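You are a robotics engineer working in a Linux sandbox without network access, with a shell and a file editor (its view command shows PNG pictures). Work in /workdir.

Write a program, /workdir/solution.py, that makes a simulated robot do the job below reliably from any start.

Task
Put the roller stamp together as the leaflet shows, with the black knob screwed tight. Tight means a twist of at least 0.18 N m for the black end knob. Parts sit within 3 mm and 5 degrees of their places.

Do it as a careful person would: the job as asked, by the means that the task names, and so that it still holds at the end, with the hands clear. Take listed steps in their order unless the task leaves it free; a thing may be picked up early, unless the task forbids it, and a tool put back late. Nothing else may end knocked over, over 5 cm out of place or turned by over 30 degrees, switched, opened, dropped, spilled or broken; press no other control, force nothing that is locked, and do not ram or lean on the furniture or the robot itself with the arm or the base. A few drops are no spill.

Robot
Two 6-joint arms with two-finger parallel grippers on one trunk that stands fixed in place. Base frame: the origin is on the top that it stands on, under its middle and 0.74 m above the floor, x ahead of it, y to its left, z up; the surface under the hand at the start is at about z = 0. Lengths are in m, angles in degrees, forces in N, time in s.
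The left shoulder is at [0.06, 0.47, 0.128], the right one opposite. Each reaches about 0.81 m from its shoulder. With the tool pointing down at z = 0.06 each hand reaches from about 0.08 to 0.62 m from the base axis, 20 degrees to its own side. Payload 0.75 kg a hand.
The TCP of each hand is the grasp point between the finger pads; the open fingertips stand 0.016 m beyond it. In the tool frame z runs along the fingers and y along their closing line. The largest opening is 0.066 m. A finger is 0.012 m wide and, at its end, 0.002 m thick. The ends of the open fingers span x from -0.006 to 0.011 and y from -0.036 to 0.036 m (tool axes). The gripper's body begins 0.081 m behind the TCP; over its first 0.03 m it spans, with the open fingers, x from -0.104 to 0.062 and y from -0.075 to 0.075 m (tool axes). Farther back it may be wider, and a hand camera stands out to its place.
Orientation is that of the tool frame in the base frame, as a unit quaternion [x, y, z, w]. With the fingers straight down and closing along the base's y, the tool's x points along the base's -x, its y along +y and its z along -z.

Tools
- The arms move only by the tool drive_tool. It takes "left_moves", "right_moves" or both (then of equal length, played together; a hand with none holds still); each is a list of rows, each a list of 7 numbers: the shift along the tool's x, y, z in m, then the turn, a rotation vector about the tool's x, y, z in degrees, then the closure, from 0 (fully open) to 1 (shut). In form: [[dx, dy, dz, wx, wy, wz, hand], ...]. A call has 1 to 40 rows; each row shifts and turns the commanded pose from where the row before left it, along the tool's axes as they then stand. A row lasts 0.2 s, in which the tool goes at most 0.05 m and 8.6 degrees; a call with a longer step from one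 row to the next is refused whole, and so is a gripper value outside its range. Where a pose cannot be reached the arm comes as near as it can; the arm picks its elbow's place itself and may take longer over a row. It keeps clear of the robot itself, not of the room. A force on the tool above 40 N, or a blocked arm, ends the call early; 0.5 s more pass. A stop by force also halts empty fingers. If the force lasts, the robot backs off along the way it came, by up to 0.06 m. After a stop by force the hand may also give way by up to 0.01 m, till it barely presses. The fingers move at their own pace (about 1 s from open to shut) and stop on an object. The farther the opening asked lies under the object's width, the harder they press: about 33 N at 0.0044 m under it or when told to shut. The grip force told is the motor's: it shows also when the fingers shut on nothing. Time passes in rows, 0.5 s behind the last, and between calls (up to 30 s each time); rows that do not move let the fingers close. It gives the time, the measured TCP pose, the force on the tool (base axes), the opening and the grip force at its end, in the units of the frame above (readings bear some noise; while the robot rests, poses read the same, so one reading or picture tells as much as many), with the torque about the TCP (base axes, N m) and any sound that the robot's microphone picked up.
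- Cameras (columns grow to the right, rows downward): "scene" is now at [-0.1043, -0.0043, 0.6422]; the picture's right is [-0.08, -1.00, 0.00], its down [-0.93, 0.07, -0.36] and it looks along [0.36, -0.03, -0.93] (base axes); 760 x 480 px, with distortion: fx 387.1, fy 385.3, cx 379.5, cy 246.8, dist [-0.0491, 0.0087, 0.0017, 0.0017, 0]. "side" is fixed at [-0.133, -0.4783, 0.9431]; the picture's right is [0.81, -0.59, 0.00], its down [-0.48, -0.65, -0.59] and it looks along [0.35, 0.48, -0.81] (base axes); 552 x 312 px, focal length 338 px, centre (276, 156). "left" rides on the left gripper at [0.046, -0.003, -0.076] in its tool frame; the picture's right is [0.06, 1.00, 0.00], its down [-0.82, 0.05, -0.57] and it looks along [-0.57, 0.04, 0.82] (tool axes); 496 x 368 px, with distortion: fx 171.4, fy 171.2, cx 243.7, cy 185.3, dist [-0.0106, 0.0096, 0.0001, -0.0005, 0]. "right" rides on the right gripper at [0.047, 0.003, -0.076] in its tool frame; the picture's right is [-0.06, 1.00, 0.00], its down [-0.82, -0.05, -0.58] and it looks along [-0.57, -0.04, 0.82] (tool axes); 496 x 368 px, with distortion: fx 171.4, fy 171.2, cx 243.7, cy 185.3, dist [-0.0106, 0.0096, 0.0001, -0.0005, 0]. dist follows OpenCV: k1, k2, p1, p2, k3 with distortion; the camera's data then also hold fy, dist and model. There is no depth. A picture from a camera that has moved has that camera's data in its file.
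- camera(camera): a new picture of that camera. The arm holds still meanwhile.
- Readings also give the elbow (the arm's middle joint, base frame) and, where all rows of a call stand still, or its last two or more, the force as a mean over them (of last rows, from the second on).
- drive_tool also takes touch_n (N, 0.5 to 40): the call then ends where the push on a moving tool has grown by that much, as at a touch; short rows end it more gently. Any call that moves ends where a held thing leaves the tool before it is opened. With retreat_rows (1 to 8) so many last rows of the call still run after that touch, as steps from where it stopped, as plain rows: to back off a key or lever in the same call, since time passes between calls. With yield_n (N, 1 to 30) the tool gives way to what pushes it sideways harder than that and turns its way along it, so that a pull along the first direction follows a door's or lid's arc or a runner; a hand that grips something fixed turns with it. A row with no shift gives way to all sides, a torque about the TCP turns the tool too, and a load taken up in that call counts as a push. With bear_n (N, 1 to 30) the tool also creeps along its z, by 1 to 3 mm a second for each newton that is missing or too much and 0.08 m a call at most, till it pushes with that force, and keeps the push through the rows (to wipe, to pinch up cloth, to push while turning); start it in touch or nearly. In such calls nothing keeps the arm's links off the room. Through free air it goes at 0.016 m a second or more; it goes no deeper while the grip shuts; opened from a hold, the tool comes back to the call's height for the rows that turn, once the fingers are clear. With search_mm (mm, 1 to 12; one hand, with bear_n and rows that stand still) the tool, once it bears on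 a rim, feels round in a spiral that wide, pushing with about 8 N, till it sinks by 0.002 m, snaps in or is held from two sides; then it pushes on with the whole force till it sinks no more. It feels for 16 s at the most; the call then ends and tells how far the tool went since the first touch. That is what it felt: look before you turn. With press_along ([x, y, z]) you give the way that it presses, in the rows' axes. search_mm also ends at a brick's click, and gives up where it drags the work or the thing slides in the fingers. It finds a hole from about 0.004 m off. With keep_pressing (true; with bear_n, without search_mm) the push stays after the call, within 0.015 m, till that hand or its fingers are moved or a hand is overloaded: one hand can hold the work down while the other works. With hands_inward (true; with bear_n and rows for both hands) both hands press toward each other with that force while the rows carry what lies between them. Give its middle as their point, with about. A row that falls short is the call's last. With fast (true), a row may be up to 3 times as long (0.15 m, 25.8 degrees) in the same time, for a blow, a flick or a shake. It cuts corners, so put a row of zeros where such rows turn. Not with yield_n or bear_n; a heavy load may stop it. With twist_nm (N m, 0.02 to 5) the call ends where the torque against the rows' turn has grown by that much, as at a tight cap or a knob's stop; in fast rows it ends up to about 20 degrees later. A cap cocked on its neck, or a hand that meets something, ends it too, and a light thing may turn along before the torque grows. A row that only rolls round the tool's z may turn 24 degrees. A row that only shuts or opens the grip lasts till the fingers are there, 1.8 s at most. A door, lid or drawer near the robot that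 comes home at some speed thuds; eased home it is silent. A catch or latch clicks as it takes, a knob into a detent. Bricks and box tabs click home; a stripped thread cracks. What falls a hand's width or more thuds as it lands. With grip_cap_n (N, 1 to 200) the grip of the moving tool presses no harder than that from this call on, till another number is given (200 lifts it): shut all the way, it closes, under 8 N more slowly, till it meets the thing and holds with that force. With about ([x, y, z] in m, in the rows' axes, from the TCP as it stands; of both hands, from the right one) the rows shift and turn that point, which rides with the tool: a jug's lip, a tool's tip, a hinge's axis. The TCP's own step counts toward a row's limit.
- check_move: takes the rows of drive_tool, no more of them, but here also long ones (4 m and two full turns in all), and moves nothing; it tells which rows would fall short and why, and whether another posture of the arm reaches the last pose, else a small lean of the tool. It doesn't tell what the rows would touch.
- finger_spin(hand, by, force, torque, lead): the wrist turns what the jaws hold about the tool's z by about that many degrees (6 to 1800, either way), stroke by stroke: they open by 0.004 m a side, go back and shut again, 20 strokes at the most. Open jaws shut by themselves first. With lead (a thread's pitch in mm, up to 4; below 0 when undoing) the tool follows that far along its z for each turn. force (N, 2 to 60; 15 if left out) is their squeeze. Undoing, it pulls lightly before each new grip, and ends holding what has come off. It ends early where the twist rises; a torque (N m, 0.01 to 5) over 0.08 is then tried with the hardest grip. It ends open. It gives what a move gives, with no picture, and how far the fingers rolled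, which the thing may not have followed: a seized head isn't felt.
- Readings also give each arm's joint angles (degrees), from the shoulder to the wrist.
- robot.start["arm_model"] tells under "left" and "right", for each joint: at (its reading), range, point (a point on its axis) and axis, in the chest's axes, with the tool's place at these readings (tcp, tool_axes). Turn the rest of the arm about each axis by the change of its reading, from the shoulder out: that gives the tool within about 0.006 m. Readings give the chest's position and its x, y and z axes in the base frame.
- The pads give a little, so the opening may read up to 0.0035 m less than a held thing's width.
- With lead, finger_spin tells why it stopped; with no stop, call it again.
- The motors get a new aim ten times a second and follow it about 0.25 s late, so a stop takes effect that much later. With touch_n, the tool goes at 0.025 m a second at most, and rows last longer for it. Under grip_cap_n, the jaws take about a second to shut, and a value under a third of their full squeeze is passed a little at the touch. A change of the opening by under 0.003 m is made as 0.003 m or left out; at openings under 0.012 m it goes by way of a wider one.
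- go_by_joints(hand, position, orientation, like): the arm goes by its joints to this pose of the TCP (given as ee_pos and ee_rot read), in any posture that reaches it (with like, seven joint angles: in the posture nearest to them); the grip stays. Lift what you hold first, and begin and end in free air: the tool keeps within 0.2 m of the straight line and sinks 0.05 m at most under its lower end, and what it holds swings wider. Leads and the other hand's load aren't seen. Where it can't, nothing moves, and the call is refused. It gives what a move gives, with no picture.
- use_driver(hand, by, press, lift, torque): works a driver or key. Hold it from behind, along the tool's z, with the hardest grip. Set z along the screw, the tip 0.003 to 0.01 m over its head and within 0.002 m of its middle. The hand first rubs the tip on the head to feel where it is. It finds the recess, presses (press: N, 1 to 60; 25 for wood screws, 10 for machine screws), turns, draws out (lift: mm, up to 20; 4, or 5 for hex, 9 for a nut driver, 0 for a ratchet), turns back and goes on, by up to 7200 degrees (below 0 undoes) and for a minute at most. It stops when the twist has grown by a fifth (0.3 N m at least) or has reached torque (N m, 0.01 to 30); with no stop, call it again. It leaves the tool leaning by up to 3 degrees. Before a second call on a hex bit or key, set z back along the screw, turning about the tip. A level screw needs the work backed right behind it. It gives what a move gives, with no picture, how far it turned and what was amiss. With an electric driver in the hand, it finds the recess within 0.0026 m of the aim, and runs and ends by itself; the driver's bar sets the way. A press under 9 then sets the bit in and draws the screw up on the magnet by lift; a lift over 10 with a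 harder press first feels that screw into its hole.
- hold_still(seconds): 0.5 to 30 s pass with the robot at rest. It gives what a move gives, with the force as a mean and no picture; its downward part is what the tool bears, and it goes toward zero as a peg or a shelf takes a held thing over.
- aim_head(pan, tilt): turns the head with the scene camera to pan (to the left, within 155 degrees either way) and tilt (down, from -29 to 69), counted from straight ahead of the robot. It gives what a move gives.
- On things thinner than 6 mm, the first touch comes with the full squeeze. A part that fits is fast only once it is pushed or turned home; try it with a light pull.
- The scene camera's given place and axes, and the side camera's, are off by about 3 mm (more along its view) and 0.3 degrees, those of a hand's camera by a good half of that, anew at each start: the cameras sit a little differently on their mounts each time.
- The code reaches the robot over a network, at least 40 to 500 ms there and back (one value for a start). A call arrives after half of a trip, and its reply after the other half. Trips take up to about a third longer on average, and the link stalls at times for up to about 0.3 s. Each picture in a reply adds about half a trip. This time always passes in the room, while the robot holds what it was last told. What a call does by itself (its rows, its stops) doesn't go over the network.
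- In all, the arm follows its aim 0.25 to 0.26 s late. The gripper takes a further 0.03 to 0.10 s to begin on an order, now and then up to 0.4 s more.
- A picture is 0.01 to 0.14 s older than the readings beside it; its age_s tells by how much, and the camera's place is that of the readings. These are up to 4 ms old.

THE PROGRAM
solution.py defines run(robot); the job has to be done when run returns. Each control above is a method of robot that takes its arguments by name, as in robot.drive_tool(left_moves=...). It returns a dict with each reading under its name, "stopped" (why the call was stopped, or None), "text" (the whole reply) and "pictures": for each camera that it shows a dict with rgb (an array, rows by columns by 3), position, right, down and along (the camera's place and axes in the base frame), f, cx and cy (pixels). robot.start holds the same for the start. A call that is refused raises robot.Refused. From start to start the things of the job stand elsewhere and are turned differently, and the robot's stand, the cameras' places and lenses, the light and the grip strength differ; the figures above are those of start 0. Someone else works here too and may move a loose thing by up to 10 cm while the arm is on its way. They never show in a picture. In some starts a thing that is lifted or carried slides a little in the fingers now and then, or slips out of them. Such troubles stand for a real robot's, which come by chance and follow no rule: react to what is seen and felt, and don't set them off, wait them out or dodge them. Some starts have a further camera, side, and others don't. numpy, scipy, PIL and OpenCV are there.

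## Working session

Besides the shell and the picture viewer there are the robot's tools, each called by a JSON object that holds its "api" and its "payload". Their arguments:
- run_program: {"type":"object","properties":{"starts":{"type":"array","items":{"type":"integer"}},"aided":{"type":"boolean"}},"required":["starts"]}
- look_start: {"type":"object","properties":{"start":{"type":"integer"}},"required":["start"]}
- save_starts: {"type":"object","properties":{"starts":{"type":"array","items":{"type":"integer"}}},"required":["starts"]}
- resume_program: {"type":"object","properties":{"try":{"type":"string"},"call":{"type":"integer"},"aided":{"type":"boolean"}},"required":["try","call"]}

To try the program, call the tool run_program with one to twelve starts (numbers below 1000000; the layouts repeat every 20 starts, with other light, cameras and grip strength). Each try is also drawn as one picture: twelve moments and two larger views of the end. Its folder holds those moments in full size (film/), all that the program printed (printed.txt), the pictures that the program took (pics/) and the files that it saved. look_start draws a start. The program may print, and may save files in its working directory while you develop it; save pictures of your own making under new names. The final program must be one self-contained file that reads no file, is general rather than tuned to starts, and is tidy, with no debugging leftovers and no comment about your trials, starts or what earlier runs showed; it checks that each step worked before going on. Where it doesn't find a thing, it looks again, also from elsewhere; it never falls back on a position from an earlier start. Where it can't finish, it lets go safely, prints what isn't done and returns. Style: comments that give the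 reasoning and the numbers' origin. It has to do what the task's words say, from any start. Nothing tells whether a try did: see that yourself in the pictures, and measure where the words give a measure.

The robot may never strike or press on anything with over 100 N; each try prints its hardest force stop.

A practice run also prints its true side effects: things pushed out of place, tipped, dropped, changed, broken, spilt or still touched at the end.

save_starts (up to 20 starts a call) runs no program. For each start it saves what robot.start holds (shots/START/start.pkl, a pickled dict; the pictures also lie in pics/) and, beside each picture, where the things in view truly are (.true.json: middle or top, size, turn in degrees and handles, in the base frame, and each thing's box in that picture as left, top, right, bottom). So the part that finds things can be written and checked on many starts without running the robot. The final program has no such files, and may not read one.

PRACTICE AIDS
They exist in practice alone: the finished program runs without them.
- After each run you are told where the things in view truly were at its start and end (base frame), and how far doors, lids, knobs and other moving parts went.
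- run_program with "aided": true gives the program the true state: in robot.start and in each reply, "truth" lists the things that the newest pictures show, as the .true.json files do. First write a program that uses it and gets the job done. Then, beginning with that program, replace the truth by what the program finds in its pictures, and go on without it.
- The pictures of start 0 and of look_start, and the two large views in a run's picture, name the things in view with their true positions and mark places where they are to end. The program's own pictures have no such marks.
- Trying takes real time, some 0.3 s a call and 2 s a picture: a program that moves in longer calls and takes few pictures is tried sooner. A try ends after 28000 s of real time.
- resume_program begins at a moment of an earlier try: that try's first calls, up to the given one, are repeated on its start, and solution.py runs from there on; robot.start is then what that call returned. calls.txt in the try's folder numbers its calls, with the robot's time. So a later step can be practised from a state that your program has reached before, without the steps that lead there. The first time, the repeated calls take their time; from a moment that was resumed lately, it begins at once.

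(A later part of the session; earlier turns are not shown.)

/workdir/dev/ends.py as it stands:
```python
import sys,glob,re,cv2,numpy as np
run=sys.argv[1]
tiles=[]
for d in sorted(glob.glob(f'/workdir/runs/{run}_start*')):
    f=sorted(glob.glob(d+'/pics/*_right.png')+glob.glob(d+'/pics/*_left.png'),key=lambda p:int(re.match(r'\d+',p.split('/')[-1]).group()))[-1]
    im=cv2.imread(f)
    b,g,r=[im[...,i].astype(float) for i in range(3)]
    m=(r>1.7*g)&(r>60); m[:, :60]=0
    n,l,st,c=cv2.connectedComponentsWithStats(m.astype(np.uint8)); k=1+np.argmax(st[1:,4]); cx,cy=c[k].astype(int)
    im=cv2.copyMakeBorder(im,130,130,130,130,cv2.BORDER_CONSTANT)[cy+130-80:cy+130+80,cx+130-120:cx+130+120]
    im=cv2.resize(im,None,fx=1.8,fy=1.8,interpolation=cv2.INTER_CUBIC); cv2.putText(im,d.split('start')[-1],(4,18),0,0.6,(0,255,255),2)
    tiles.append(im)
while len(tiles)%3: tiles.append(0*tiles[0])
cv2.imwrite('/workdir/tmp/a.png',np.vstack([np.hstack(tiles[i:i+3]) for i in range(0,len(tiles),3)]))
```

View /workdir/tmp/a.png

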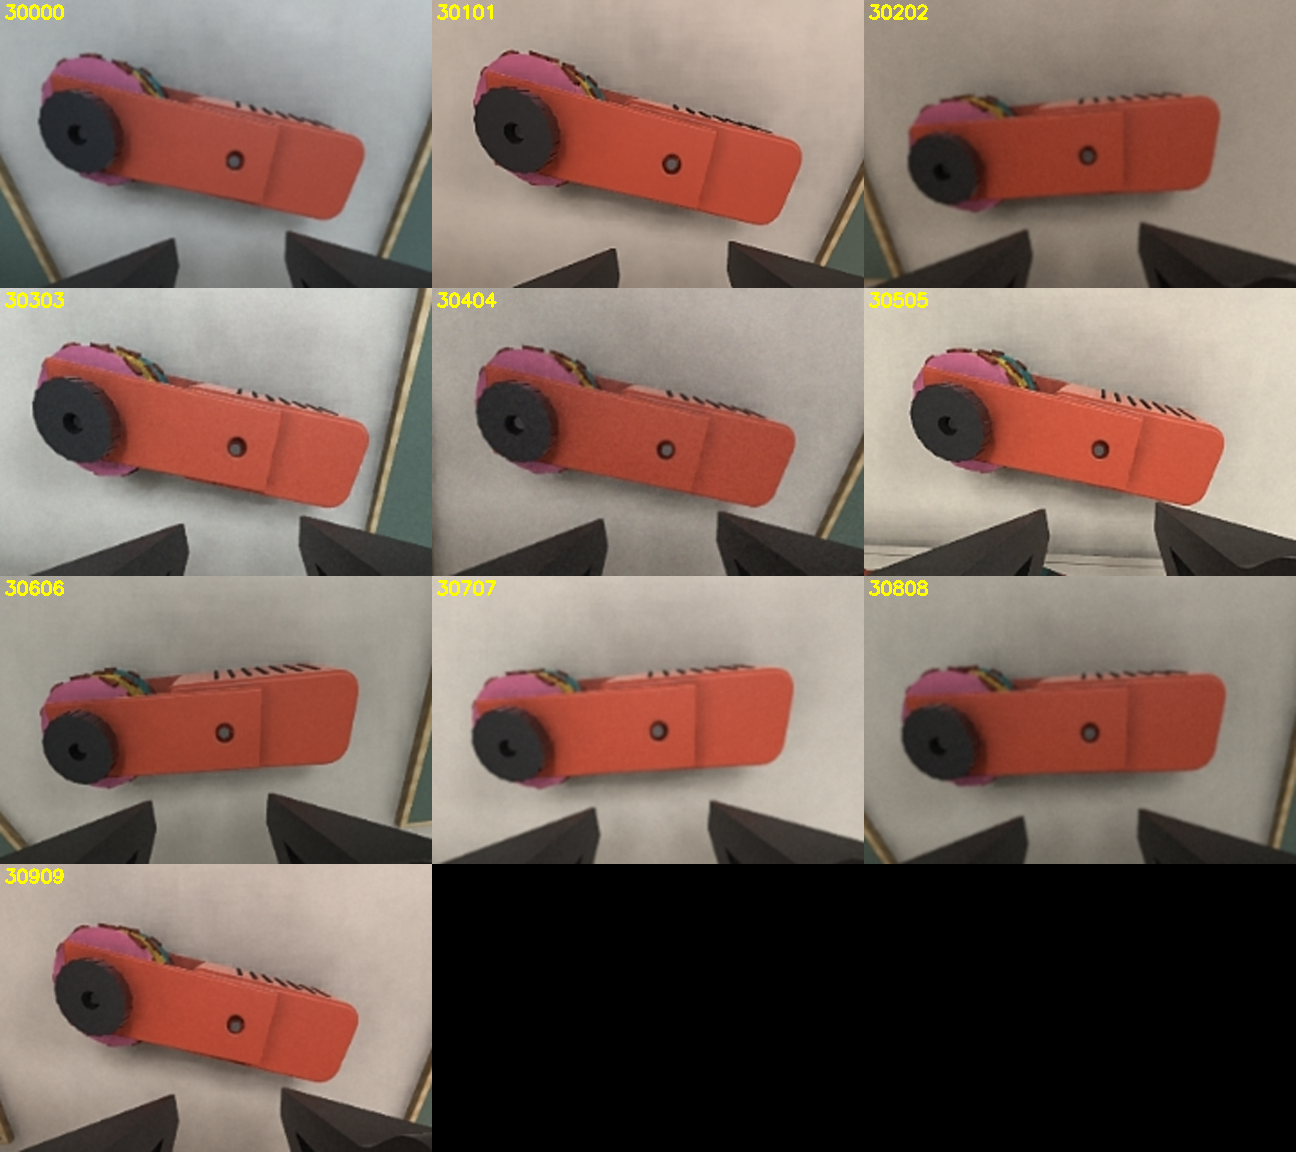

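{"api": "run_program", "payload": {"starts": [31010,31111,31212,31313,31414,31515,31616,31717,31818,31919]}}

```text
start 31010: the program ran to its end; ended at 863 s after 607 calls; force stops 0; side effects: none; picture: runs/065_start31010/film.png
truly, at the start (base frame, m): roller stamp body middle [0.175, -0.02, 0.036], turned -40.0 degrees; teal dot wheel middle [0.124, 0.286, 0.015], turned 22.0 degrees; white spacer middle [0.228, -0.285, 0.013], turned -26.0 degrees; yellow star wheel middle [0.272, 0.223, 0.015], turned -100.0 degrees; white spacer middle [0.155, -0.329, 0.013], turned 112.0 degrees; pink heart wheel middle [0.266, 0.145, 0.013], turned 53.0 degrees; side plate middle [0.265, -0.172, 0.02], turned 58.0 degrees; black end knob middle [0.13, -0.213, 0.017], turned 33.0 degrees; wheel board middle [0.216, 0.232, 0.005], turned -77.0 degrees; spacer board middle [0.213, -0.224, 0.009], turned -71.0 degrees
truly, at the end (base frame, m): roller stamp body middle [0.219, 0.013, 0.036], turned -97.0 degrees; teal dot wheel middle [0.213, -0.035, 0.01], turned -132.0 degrees; white spacer middle [0.213, -0.035, 0.02], turned 53.0 degrees; yellow star wheel middle [0.214, -0.035, 0.03], turned 84.0 degrees; white spacer middle [0.213, -0.035, 0.04], turned -43.0 degrees; pink heart wheel middle [0.214, -0.035, 0.05], turned -146.0 degrees; side plate middle [0.217, -0.006, 0.059], turned -97.0 degrees; black end knob middle [0.213, -0.035, 0.07], turned -177.0 degrees; wheel board middle [0.216, 0.233, 0.005], turned -77.0 degrees; spacer board middle [0.214, -0.223, 0.009], turned -71.0 degrees
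Done: the stamp is together, and the knob took 0.30 N m.

start 31111: the program ran to its end; ended at 886 s after 631 calls; force stops 0; side effects: none; picture: runs/065_start31111/film.png
truly, at the start (base frame, m): roller stamp body middle [0.262, 0.017, 0.036], turned -8.0 degrees; teal dot wheel middle [0.357, 0.204, 0.012], turned 170.0 degrees; white spacer middle [0.35, -0.217, 0.011], turned 44.0 degrees; yellow star wheel middle [0.307, 0.306, 0.015], turned 160.0 degrees; white spacer middle [0.209, -0.269, 0.013], turned -79.0 degrees; pink heart wheel middle [0.253, 0.221, 0.015], turned 97.0 degrees; side plate middle [0.281, -0.203, 0.017], turned 79.0 degrees; black end knob middle [0.284, -0.333, 0.017], turned 148.0 degrees; spacer board middle [0.262, -0.254, 0.009], turned -79.0 degrees; wheel board middle [0.247, 0.283, 0.005], turned -77.0 degrees; roller stamp leaflet middle [0.507, -0.041, 0.133], turned -91.0 degrees
truly, at the end (base frame, m): roller stamp body middle [0.217, 0.016, 0.036], turned -98.0 degrees; teal dot wheel middle [0.21, -0.032, 0.01], turned -36.0 degrees; white spacer middle [0.21, -0.032, 0.04], turned -42.0 degrees; yellow star wheel middle [0.21, -0.032, 0.03], turned 124.0 degrees; white spacer middle [0.21, -0.032, 0.02], turned -43.0 degrees; pink heart wheel middle [0.21, -0.032, 0.05], turned -103.0 degrees; side plate middle [0.214, -0.004, 0.059], turned -98.0 degrees; black end knob middle [0.209, -0.032, 0.07], turned 8.0 degrees; wheel board middle [0.241, 0.281, 0.005], turned -77.0 degrees; spacer board middle [0.262, -0.253, 0.009], turned -79.0 degrees
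Done: the stamp is together, and the knob took 0.27 N m.

start 31212: the program ran to its end; ended at 954 s after 583 calls; force stops 0; side effects: none; picture: runs/065_start31212/film.png
truly, at the start (base frame, m): roller stamp body middle [0.137, -0.062, 0.036], turned -148.0 degrees; teal dot wheel middle [0.177, 0.174, 0.015], turned 130.0 degrees; white spacer middle [0.173, -0.288, 0.013], turned 61.0 degrees; yellow star wheel middle [0.26, 0.334, 0.015], turned -97.0 degrees; white spacer middle [0.203, -0.194, 0.013], turned -78.0 degrees; pink heart wheel middle [0.127, 0.3, 0.015], turned 129.0 degrees; side plate middle [0.246, -0.177, 0.012], turned -116.0 degrees; black end knob middle [0.154, -0.208, 0.017], turned -54.0 degrees; spacer board middle [0.238, -0.225, 0.009], turned -88.0 degrees; wheel board middle [0.219, 0.268, 0.005], turned -79.0 degrees
truly, at the end (base frame, m): roller stamp body middle [0.213, 0.015, 0.036], turned -103.0 degrees; teal dot wheel middle [0.202, -0.032, 0.01], turned -37.0 degrees; white spacer middle [0.202, -0.032, 0.02], turned 107.0 degrees; yellow star wheel middle [0.202, -0.032, 0.03], turned -24.0 degrees; white spacer middle [0.202, -0.032, 0.04], turned -3.0 degrees; pink heart wheel middle [0.202, -0.032, 0.05], turned 117.0 degrees; side plate middle [0.208, -0.004, 0.059], turned -103.0 degrees; black end knob middle [0.202, -0.032, 0.07], turned -66.0 degrees; wheel board middle [0.219, 0.268, 0.005], turned -79.0 degrees; spacer board middle [0.242, -0.221, 0.009], turned -90.0 degrees
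Done: the stamp is together, and the knob took 0.31 N m.

start 31313: the program ran to its end; ended at 858 s after 600 calls; force stops 0; side effects: none; picture: runs/065_start31313/film.png
truly, at the start (base frame, m): roller stamp body middle [0.205, -0.043, 0.036], turned 87.0 degrees; teal dot wheel middle [0.299, 0.145, 0.015], turned 29.0 degrees; white spacer middle [0.173, -0.286, 0.013], turned 33.0 degrees; yellow star wheel middle [0.347, 0.262, 0.013], turned 2.0 degrees; white spacer middle [0.301, -0.362, 0.013], turned 128.0 degrees; pink heart wheel middle [0.194, 0.147, 0.015], turned 66.0 degrees; side plate middle [0.29, -0.24, 0.019], turned -25.0 degrees; black end knob middle [0.247, -0.337, 0.017], turned 96.0 degrees; spacer board middle [0.251, -0.281, 0.009], turned -84.0 degrees; wheel board middle [0.237, 0.197, 0.005], turned -100.0 degrees; roller stamp leaflet middle [0.472, -0.158, 0.133], turned -91.0 degrees
truly, at the end (base frame, m): roller stamp body middle [0.215, 0.011, 0.036], turned -100.0 degrees; teal dot wheel middle [0.206, -0.036, 0.01], turned 140.0 degrees; white spacer middle [0.207, -0.036, 0.02], turned -174.0 degrees; yellow star wheel middle [0.207, -0.036, 0.03], turned 81.0 degrees; white spacer middle [0.207, -0.037, 0.04], turned 94.0 degrees; pink heart wheel middle [0.207, -0.036, 0.05], turned -129.0 degrees; side plate middle [0.212, -0.008, 0.059], turned -100.0 degrees; black end knob middle [0.207, -0.036, 0.07], turned -2.0 degrees; spacer board middle [0.249, -0.281, 0.009], turned -83.0 degrees; roller stamp leaflet middle [0.472, -0.158, 0.133], turned -91.0 degrees; wheel board middle [0.237, 0.197, 0.005], turned -100.0 degrees
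Done: the stamp is together, and the knob took 0.27 N m.

start 31414: the program ran to its end; ended at 1045 s after 657 calls; force stops 0; side effects: none; picture: runs/065_start31414/film.png
truly, at the start (base frame, m): roller stamp body middle [0.173, 0.008, 0.036], turned -71.0 degrees; teal dot wheel middle [0.168, 0.155, 0.015], turned 126.0 degrees; white spacer middle [0.097, -0.306, 0.013], turned 97.0 degrees; yellow star wheel middle [0.112, 0.268, 0.015], turned 64.0 degrees; white spacer middle [0.178, -0.152, 0.011], turned -141.0 degrees; pink heart wheel middle [0.07, 0.188, 0.015], turned -3.0 degrees; side plate middle [0.268, -0.261, 0.01], turned 170.0 degrees; black end knob middle [0.18, -0.254, 0.017], turned -177.0 degrees; spacer board middle [0.169, -0.246, 0.009], turned -92.0 degrees; roller stamp leaflet middle [0.391, 0.0, 0.133], turned -88.0 degrees; wheel board middle [0.153, 0.197, 0.005], turned -80.0 degrees
truly, at the end (base frame, m): roller stamp body middle [0.215, 0.011, 0.036], turned -98.0 degrees; teal dot wheel middle [0.208, -0.037, 0.01], turned -173.0 degrees; white spacer middle [0.208, -0.037, 0.02], turned -78.0 degrees; yellow star wheel middle [0.208, -0.037, 0.03], turned 155.0 degrees; white spacer middle [0.207, -0.037, 0.04], turned -156.0 degrees; pink heart wheel middle [0.208, -0.036, 0.05], turned 9.0 degrees; side plate middle [0.212, -0.008, 0.059], turned 81.0 degrees; black end knob middle [0.208, -0.037, 0.07], turned 172.0 degrees; spacer board middle [0.169, -0.247, 0.009], turned -92.0 degrees; wheel board middle [0.152, 0.196, 0.005], turned -80.0 degrees
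Mishap: the left hand was stopped: stopped in row 23 (left hand): the held thing left the tool; the commanded pose is now the measured one.
Done: the stamp is together, and the knob took 0.27 N m.

start 31515: the program ran to its end; ended at 868 s after 619 calls; force stops 0; side effects: none; picture: runs/065_start31515/film.png
truly, at the start (base frame, m): roller stamp body middle [0.236, 0.054, 0.036], turned 51.0 degrees; teal dot wheel middle [0.282, 0.215, 0.015], turned 77.0 degrees; white spacer middle [0.132, -0.156, 0.013], turned -121.0 degrees; yellow star wheel middle [0.183, 0.381, 0.015], turned -79.0 degrees; white spacer middle [0.196, -0.203, 0.013], turned -140.0 degrees; pink heart wheel middle [0.136, 0.284, 0.015], turned -21.0 degrees; side plate middle [0.313, -0.174, 0.016], turned -12.0 degrees; black end knob middle [0.203, -0.11, 0.017], turned 64.0 degrees; roller stamp leaflet middle [0.472, -0.087, 0.133], turned -90.0 degrees; spacer board middle [0.231, -0.15, 0.009], turned -60.0 degrees; wheel board middle [0.222, 0.308, 0.005], turned -96.0 degrees
truly, at the end (base frame, m): roller stamp body middle [0.198, 0.033, 0.036], turned -98.0 degrees; teal dot wheel middle [0.191, -0.015, 0.01], turned 48.0 degrees; white spacer middle [0.192, -0.015, 0.04], turned -61.0 degrees; yellow star wheel middle [0.192, -0.015, 0.03], turned -133.0 degrees; white spacer middle [0.192, -0.015, 0.02], turned 24.0 degrees; pink heart wheel middle [0.192, -0.014, 0.05], turned -86.0 degrees; side plate middle [0.196, 0.014, 0.059], turned -98.0 degrees; black end knob middle [0.191, -0.014, 0.07], turned -5.0 degrees; wheel board middle [0.22, 0.303, 0.005], turned -96.0 degrees; spacer board middle [0.231, -0.15, 0.009], turned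 -60.0 degrees; roller stamp leaflet middle [0.472, -0.087, 0.133], turned -90.0 degrees
Done: the stamp is together, and the knob took 0.29 N m.

start 31616: the program ran to its end; ended at 898 s after 694 calls; force stops 0; side effects: none; picture: runs/065_start31616/film.png
truly, at the start (base frame, m): roller stamp body middle [0.27, 0.058, 0.036], turned 51.0 degrees; teal dot wheel middle [0.183, 0.258, 0.015], turned -18.0 degrees; white spacer middle [0.235, -0.181, 0.013], turned -163.0 degrees; yellow star wheel middle [0.271, 0.327, 0.015], turned 145.0 degrees; white spacer middle [0.164, -0.263, 0.012], turned -27.0 degrees; pink heart wheel middle [0.196, 0.342, 0.015], turned 82.0 degrees; side plate middle [0.337, -0.194, 0.014], turned -144.0 degrees; black end knob middle [0.272, -0.093, 0.012], turned -25.0 degrees; roller stamp leaflet middle [0.53, 0.022, 0.133], turned -91.0 degrees; spacer board middle [0.238, -0.192, 0.009], turned -112.0 degrees; wheel board middle [0.268, 0.317, 0.005], turned -94.0 degrees
truly, at the end (base frame, m): roller stamp body middle [0.22, 0.023, 0.036], turned -97.0 degrees; teal dot wheel middle [0.214, -0.025, 0.01], turned 50.0 degrees; white spacer middle [0.214, -0.025, 0.02], turned -119.0 degrees; yellow star wheel middle [0.214, -0.025, 0.03], turned -123.0 degrees; white spacer middle [0.214, -0.025, 0.04], turned -18.0 degrees; pink heart wheel middle [0.214, -0.025, 0.05], turned 42.0 degrees; side plate middle [0.218, 0.004, 0.059], turned -97.0 degrees; black end knob middle [0.214, -0.024, 0.07], turned -26.0 degrees; wheel board middle [0.268, 0.317, 0.005], turned -94.0 degrees; spacer board middle [0.24, -0.191, 0.009], turned -112.0 degrees
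Done: the stamp is together, and the knob took 0.27 N m.

start 31717: the program ran to its end; ended at 1137 s after 755 calls; force stops 0; side effects: none; picture: runs/065_start31717/film.png
truly, at the start (base frame, m): roller stamp body middle [0.177, -0.089, 0.036], turned -141.0 degrees; teal dot wheel middle [0.235, 0.106, 0.015], turned -105.0 degrees; white spacer middle [0.212, -0.235, 0.013], turned -91.0 degrees; yellow star wheel middle [0.129, 0.089, 0.012], turned -101.0 degrees; white spacer middle [0.222, -0.296, 0.013], turned -12.0 degrees; pink heart wheel middle [0.13, 0.203, 0.015], turned -141.0 degrees; side plate middle [0.22, -0.224, 0.02], turned -68.0 degrees; black end knob middle [0.285, -0.346, 0.017], turned -111.0 degrees; spacer board middle [0.223, -0.285, 0.009], turned -91.0 degrees; wheel board middle [0.205, 0.19, 0.005], turned -90.0 degrees
truly, at the end (base frame, m): roller stamp body middle [0.222, -0.013, 0.036], turned -101.0 degrees; teal dot wheel middle [0.213, -0.06, 0.01], turned -141.0 degrees; yellow star wheel middle [0.213, -0.06, 0.03], turned 85.0 degrees; white spacer middle [0.213, -0.06, 0.02], turned 148.0 degrees; pink heart wheel middle [0.213, -0.06, 0.05], turned -3.0 degrees; side plate middle [0.219, -0.031, 0.059], turned -100.0 degrees; black end knob middle [0.213, -0.06, 0.07], turned 8.0 degrees; spacer board middle [0.223, -0.285, 0.009], turned -91.0 degrees; wheel board middle [0.205, 0.19, 0.005], turned -90.0 degrees; roller stamp leaflet middle [0.459, -0.049, 0.133], turned -90.0 degrees
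Looking for something in the way: the second spacer isn't to be found.
Done: the stamp is together, and the knob took 0.27 N m.

start 31818: the program ran to its end; ended at 834 s after 659 calls; force stops 0; side effects: none; picture: runs/065_start31818/film.png
truly, at the start (base frame, m): roller stamp body middle [0.246, -0.038, 0.036], turned -99.0 degrees; teal dot wheel middle [0.239, 0.334, 0.015], turned 41.0 degrees; white spacer middle [0.212, -0.248, 0.013], turned -176.0 degrees; yellow star wheel middle [0.372, 0.316, 0.012], turned 45.0 degrees; white spacer middle [0.364, -0.326, 0.004], turned 7.0 degrees; pink heart wheel middle [0.33, 0.213, 0.015], turned -130.0 degrees; side plate middle [0.284, -0.194, 0.01], turned 49.0 degrees; black end knob middle [0.201, -0.299, 0.017], turned -102.0 degrees; spacer board middle [0.237, -0.286, 0.009], turned -100.0 degrees; wheel board middle [0.261, 0.26, 0.005], turned -99.0 degrees
truly, at the end (base frame, m): roller stamp body middle [0.217, 0.018, 0.036], turned -102.0 degrees; teal dot wheel middle [0.207, -0.029, 0.01], turned 114.0 degrees; white spacer middle [0.208, -0.029, 0.02], turned -164.0 degrees; yellow star wheel middle [0.208, -0.029, 0.03], turned 115.0 degrees; white spacer middle [0.208, -0.029, 0.04], turned 51.0 degrees; pink heart wheel middle [0.207, -0.029, 0.05], turned 41.0 degrees; side plate middle [0.214, -0.001, 0.059], turned 78.0 degrees; black end knob middle [0.207, -0.029, 0.07], turned -112.0 degrees; spacer board middle [0.237, -0.286, 0.009], turned -100.0 degrees; wheel board middle [0.261, 0.26, 0.005], turned -99.0 degrees
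Done: the stamp is together, and the knob took 0.29 N m.

start 31919: the program ran to its end; ended at 1026 s after 610 calls; force stops 0; side effects: none; picture: runs/065_start31919/film.png
truly, at the start (base frame, m): roller stamp body middle [0.17, 0.05, 0.036], turned 167.0 degrees; teal dot wheel middle [0.243, 0.225, 0.015], turned 85.0 degrees; white spacer middle [0.314, -0.258, 0.01], turned 168.0 degrees; yellow star wheel middle [0.232, 0.333, 0.015], turned 43.0 degrees; white spacer middle [0.135, -0.192, 0.013], turned -60.0 degrees; pink heart wheel middle [0.147, 0.299, 0.015], turned 121.0 degrees; side plate middle [0.257, -0.106, 0.015], turned -63.0 degrees; black end knob middle [0.121, -0.283, 0.011], turned -149.0 degrees; roller stamp leaflet middle [0.467, 0.038, 0.133], turned -87.0 degrees; spacer board middle [0.204, -0.183, 0.009], turned -79.0 degrees; wheel board middle [0.205, 0.248, 0.005], turned -87.0 degrees
truly, at the end (base frame, m): roller stamp body middle [0.214, 0.024, 0.036], turned -101.0 degrees; teal dot wheel middle [0.204, -0.023, 0.01], turned 117.0 degrees; white spacer middle [0.205, -0.023, 0.04], turned 97.0 degrees; yellow star wheel middle [0.204, -0.023, 0.03], turned 1.0 degrees; white spacer middle [0.204, -0.023, 0.02], turned 2.0 degrees; pink heart wheel middle [0.204, -0.024, 0.05], turned 80.0 degrees; side plate middle [0.21, 0.005, 0.059], turned 78.0 degrees; black end knob middle [0.204, -0.023, 0.07], turned 38.0 degrees; wheel board middle [0.205, 0.248, 0.005], turned -87.0 degrees; spacer board middle [0.203, -0.181, 0.009], turned -80.0 degrees
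Done: the stamp is together, and the knob took 0.28 N m.
```

```bash
cd /workdir && python dev/ends.py 065; cmp solution.py tmp/final_064.py && echo "solution.py = validated build"; grep -nE "open\(|pickle|truth|# dev|DEBUG|imwrite|time\.sleep" solution.py; grep -niE "#.*(trial|start [0-9]|earlier run|try |tries)" solution.py; ls runs/065_start31717/film
```

```text
solution.py = validated build
00_0s.png
01_46s.png
02_92s.png
03_133s.png
04_197s.png
05_277s.png
06_394s.png
07_542s.png
08_710s.png
09_832s.png
10_976s.png
11_1137s.png
```

View /workdir/tmp/a.png

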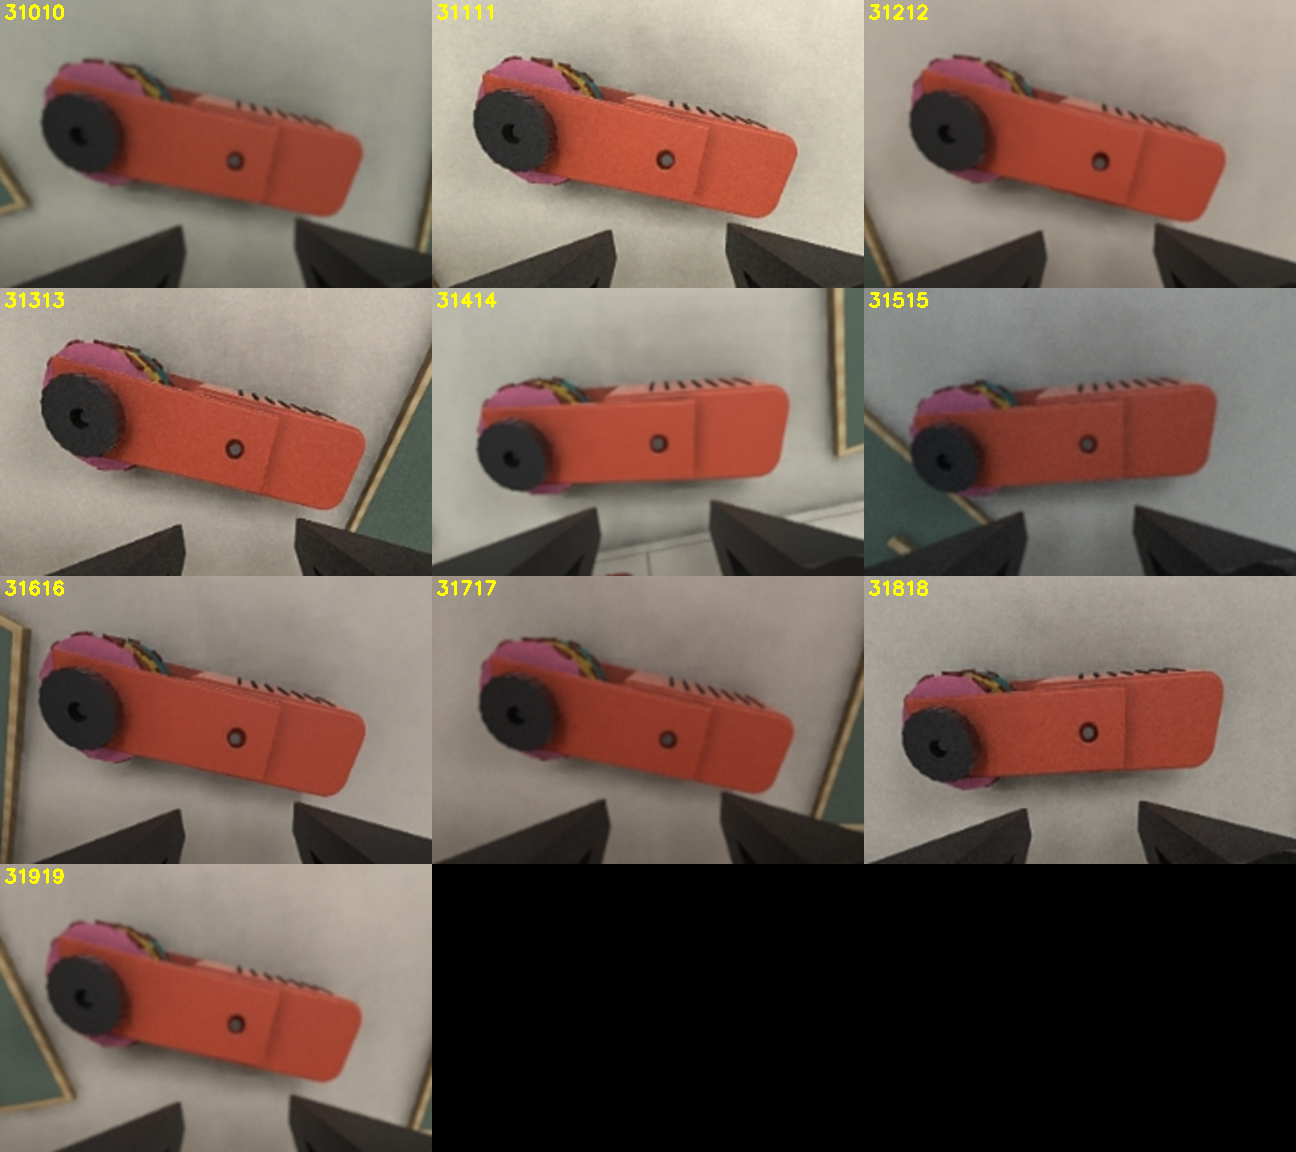

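View /workdir/runs/065_start31717/film.png

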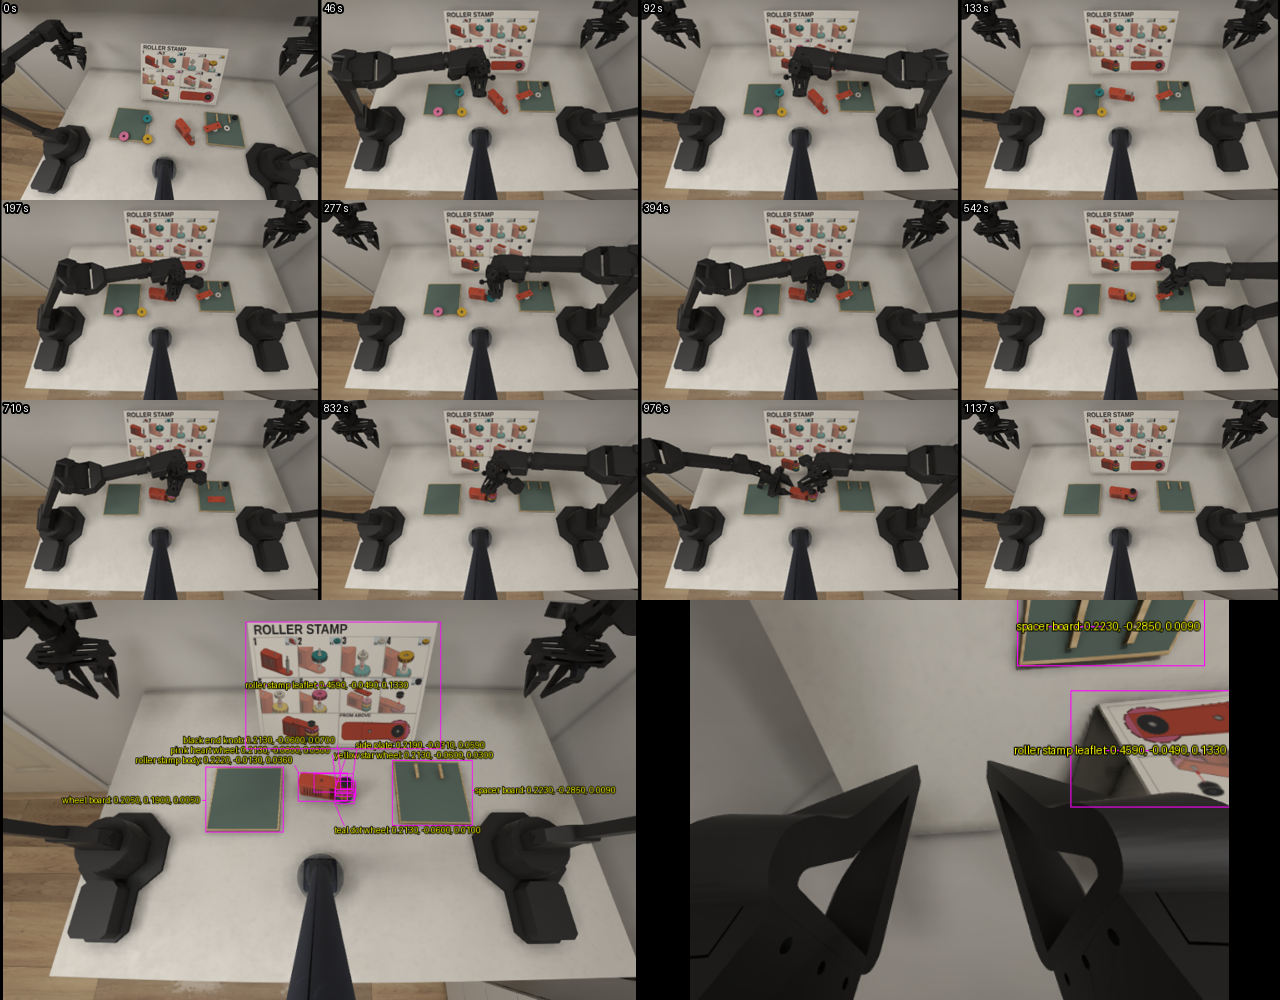

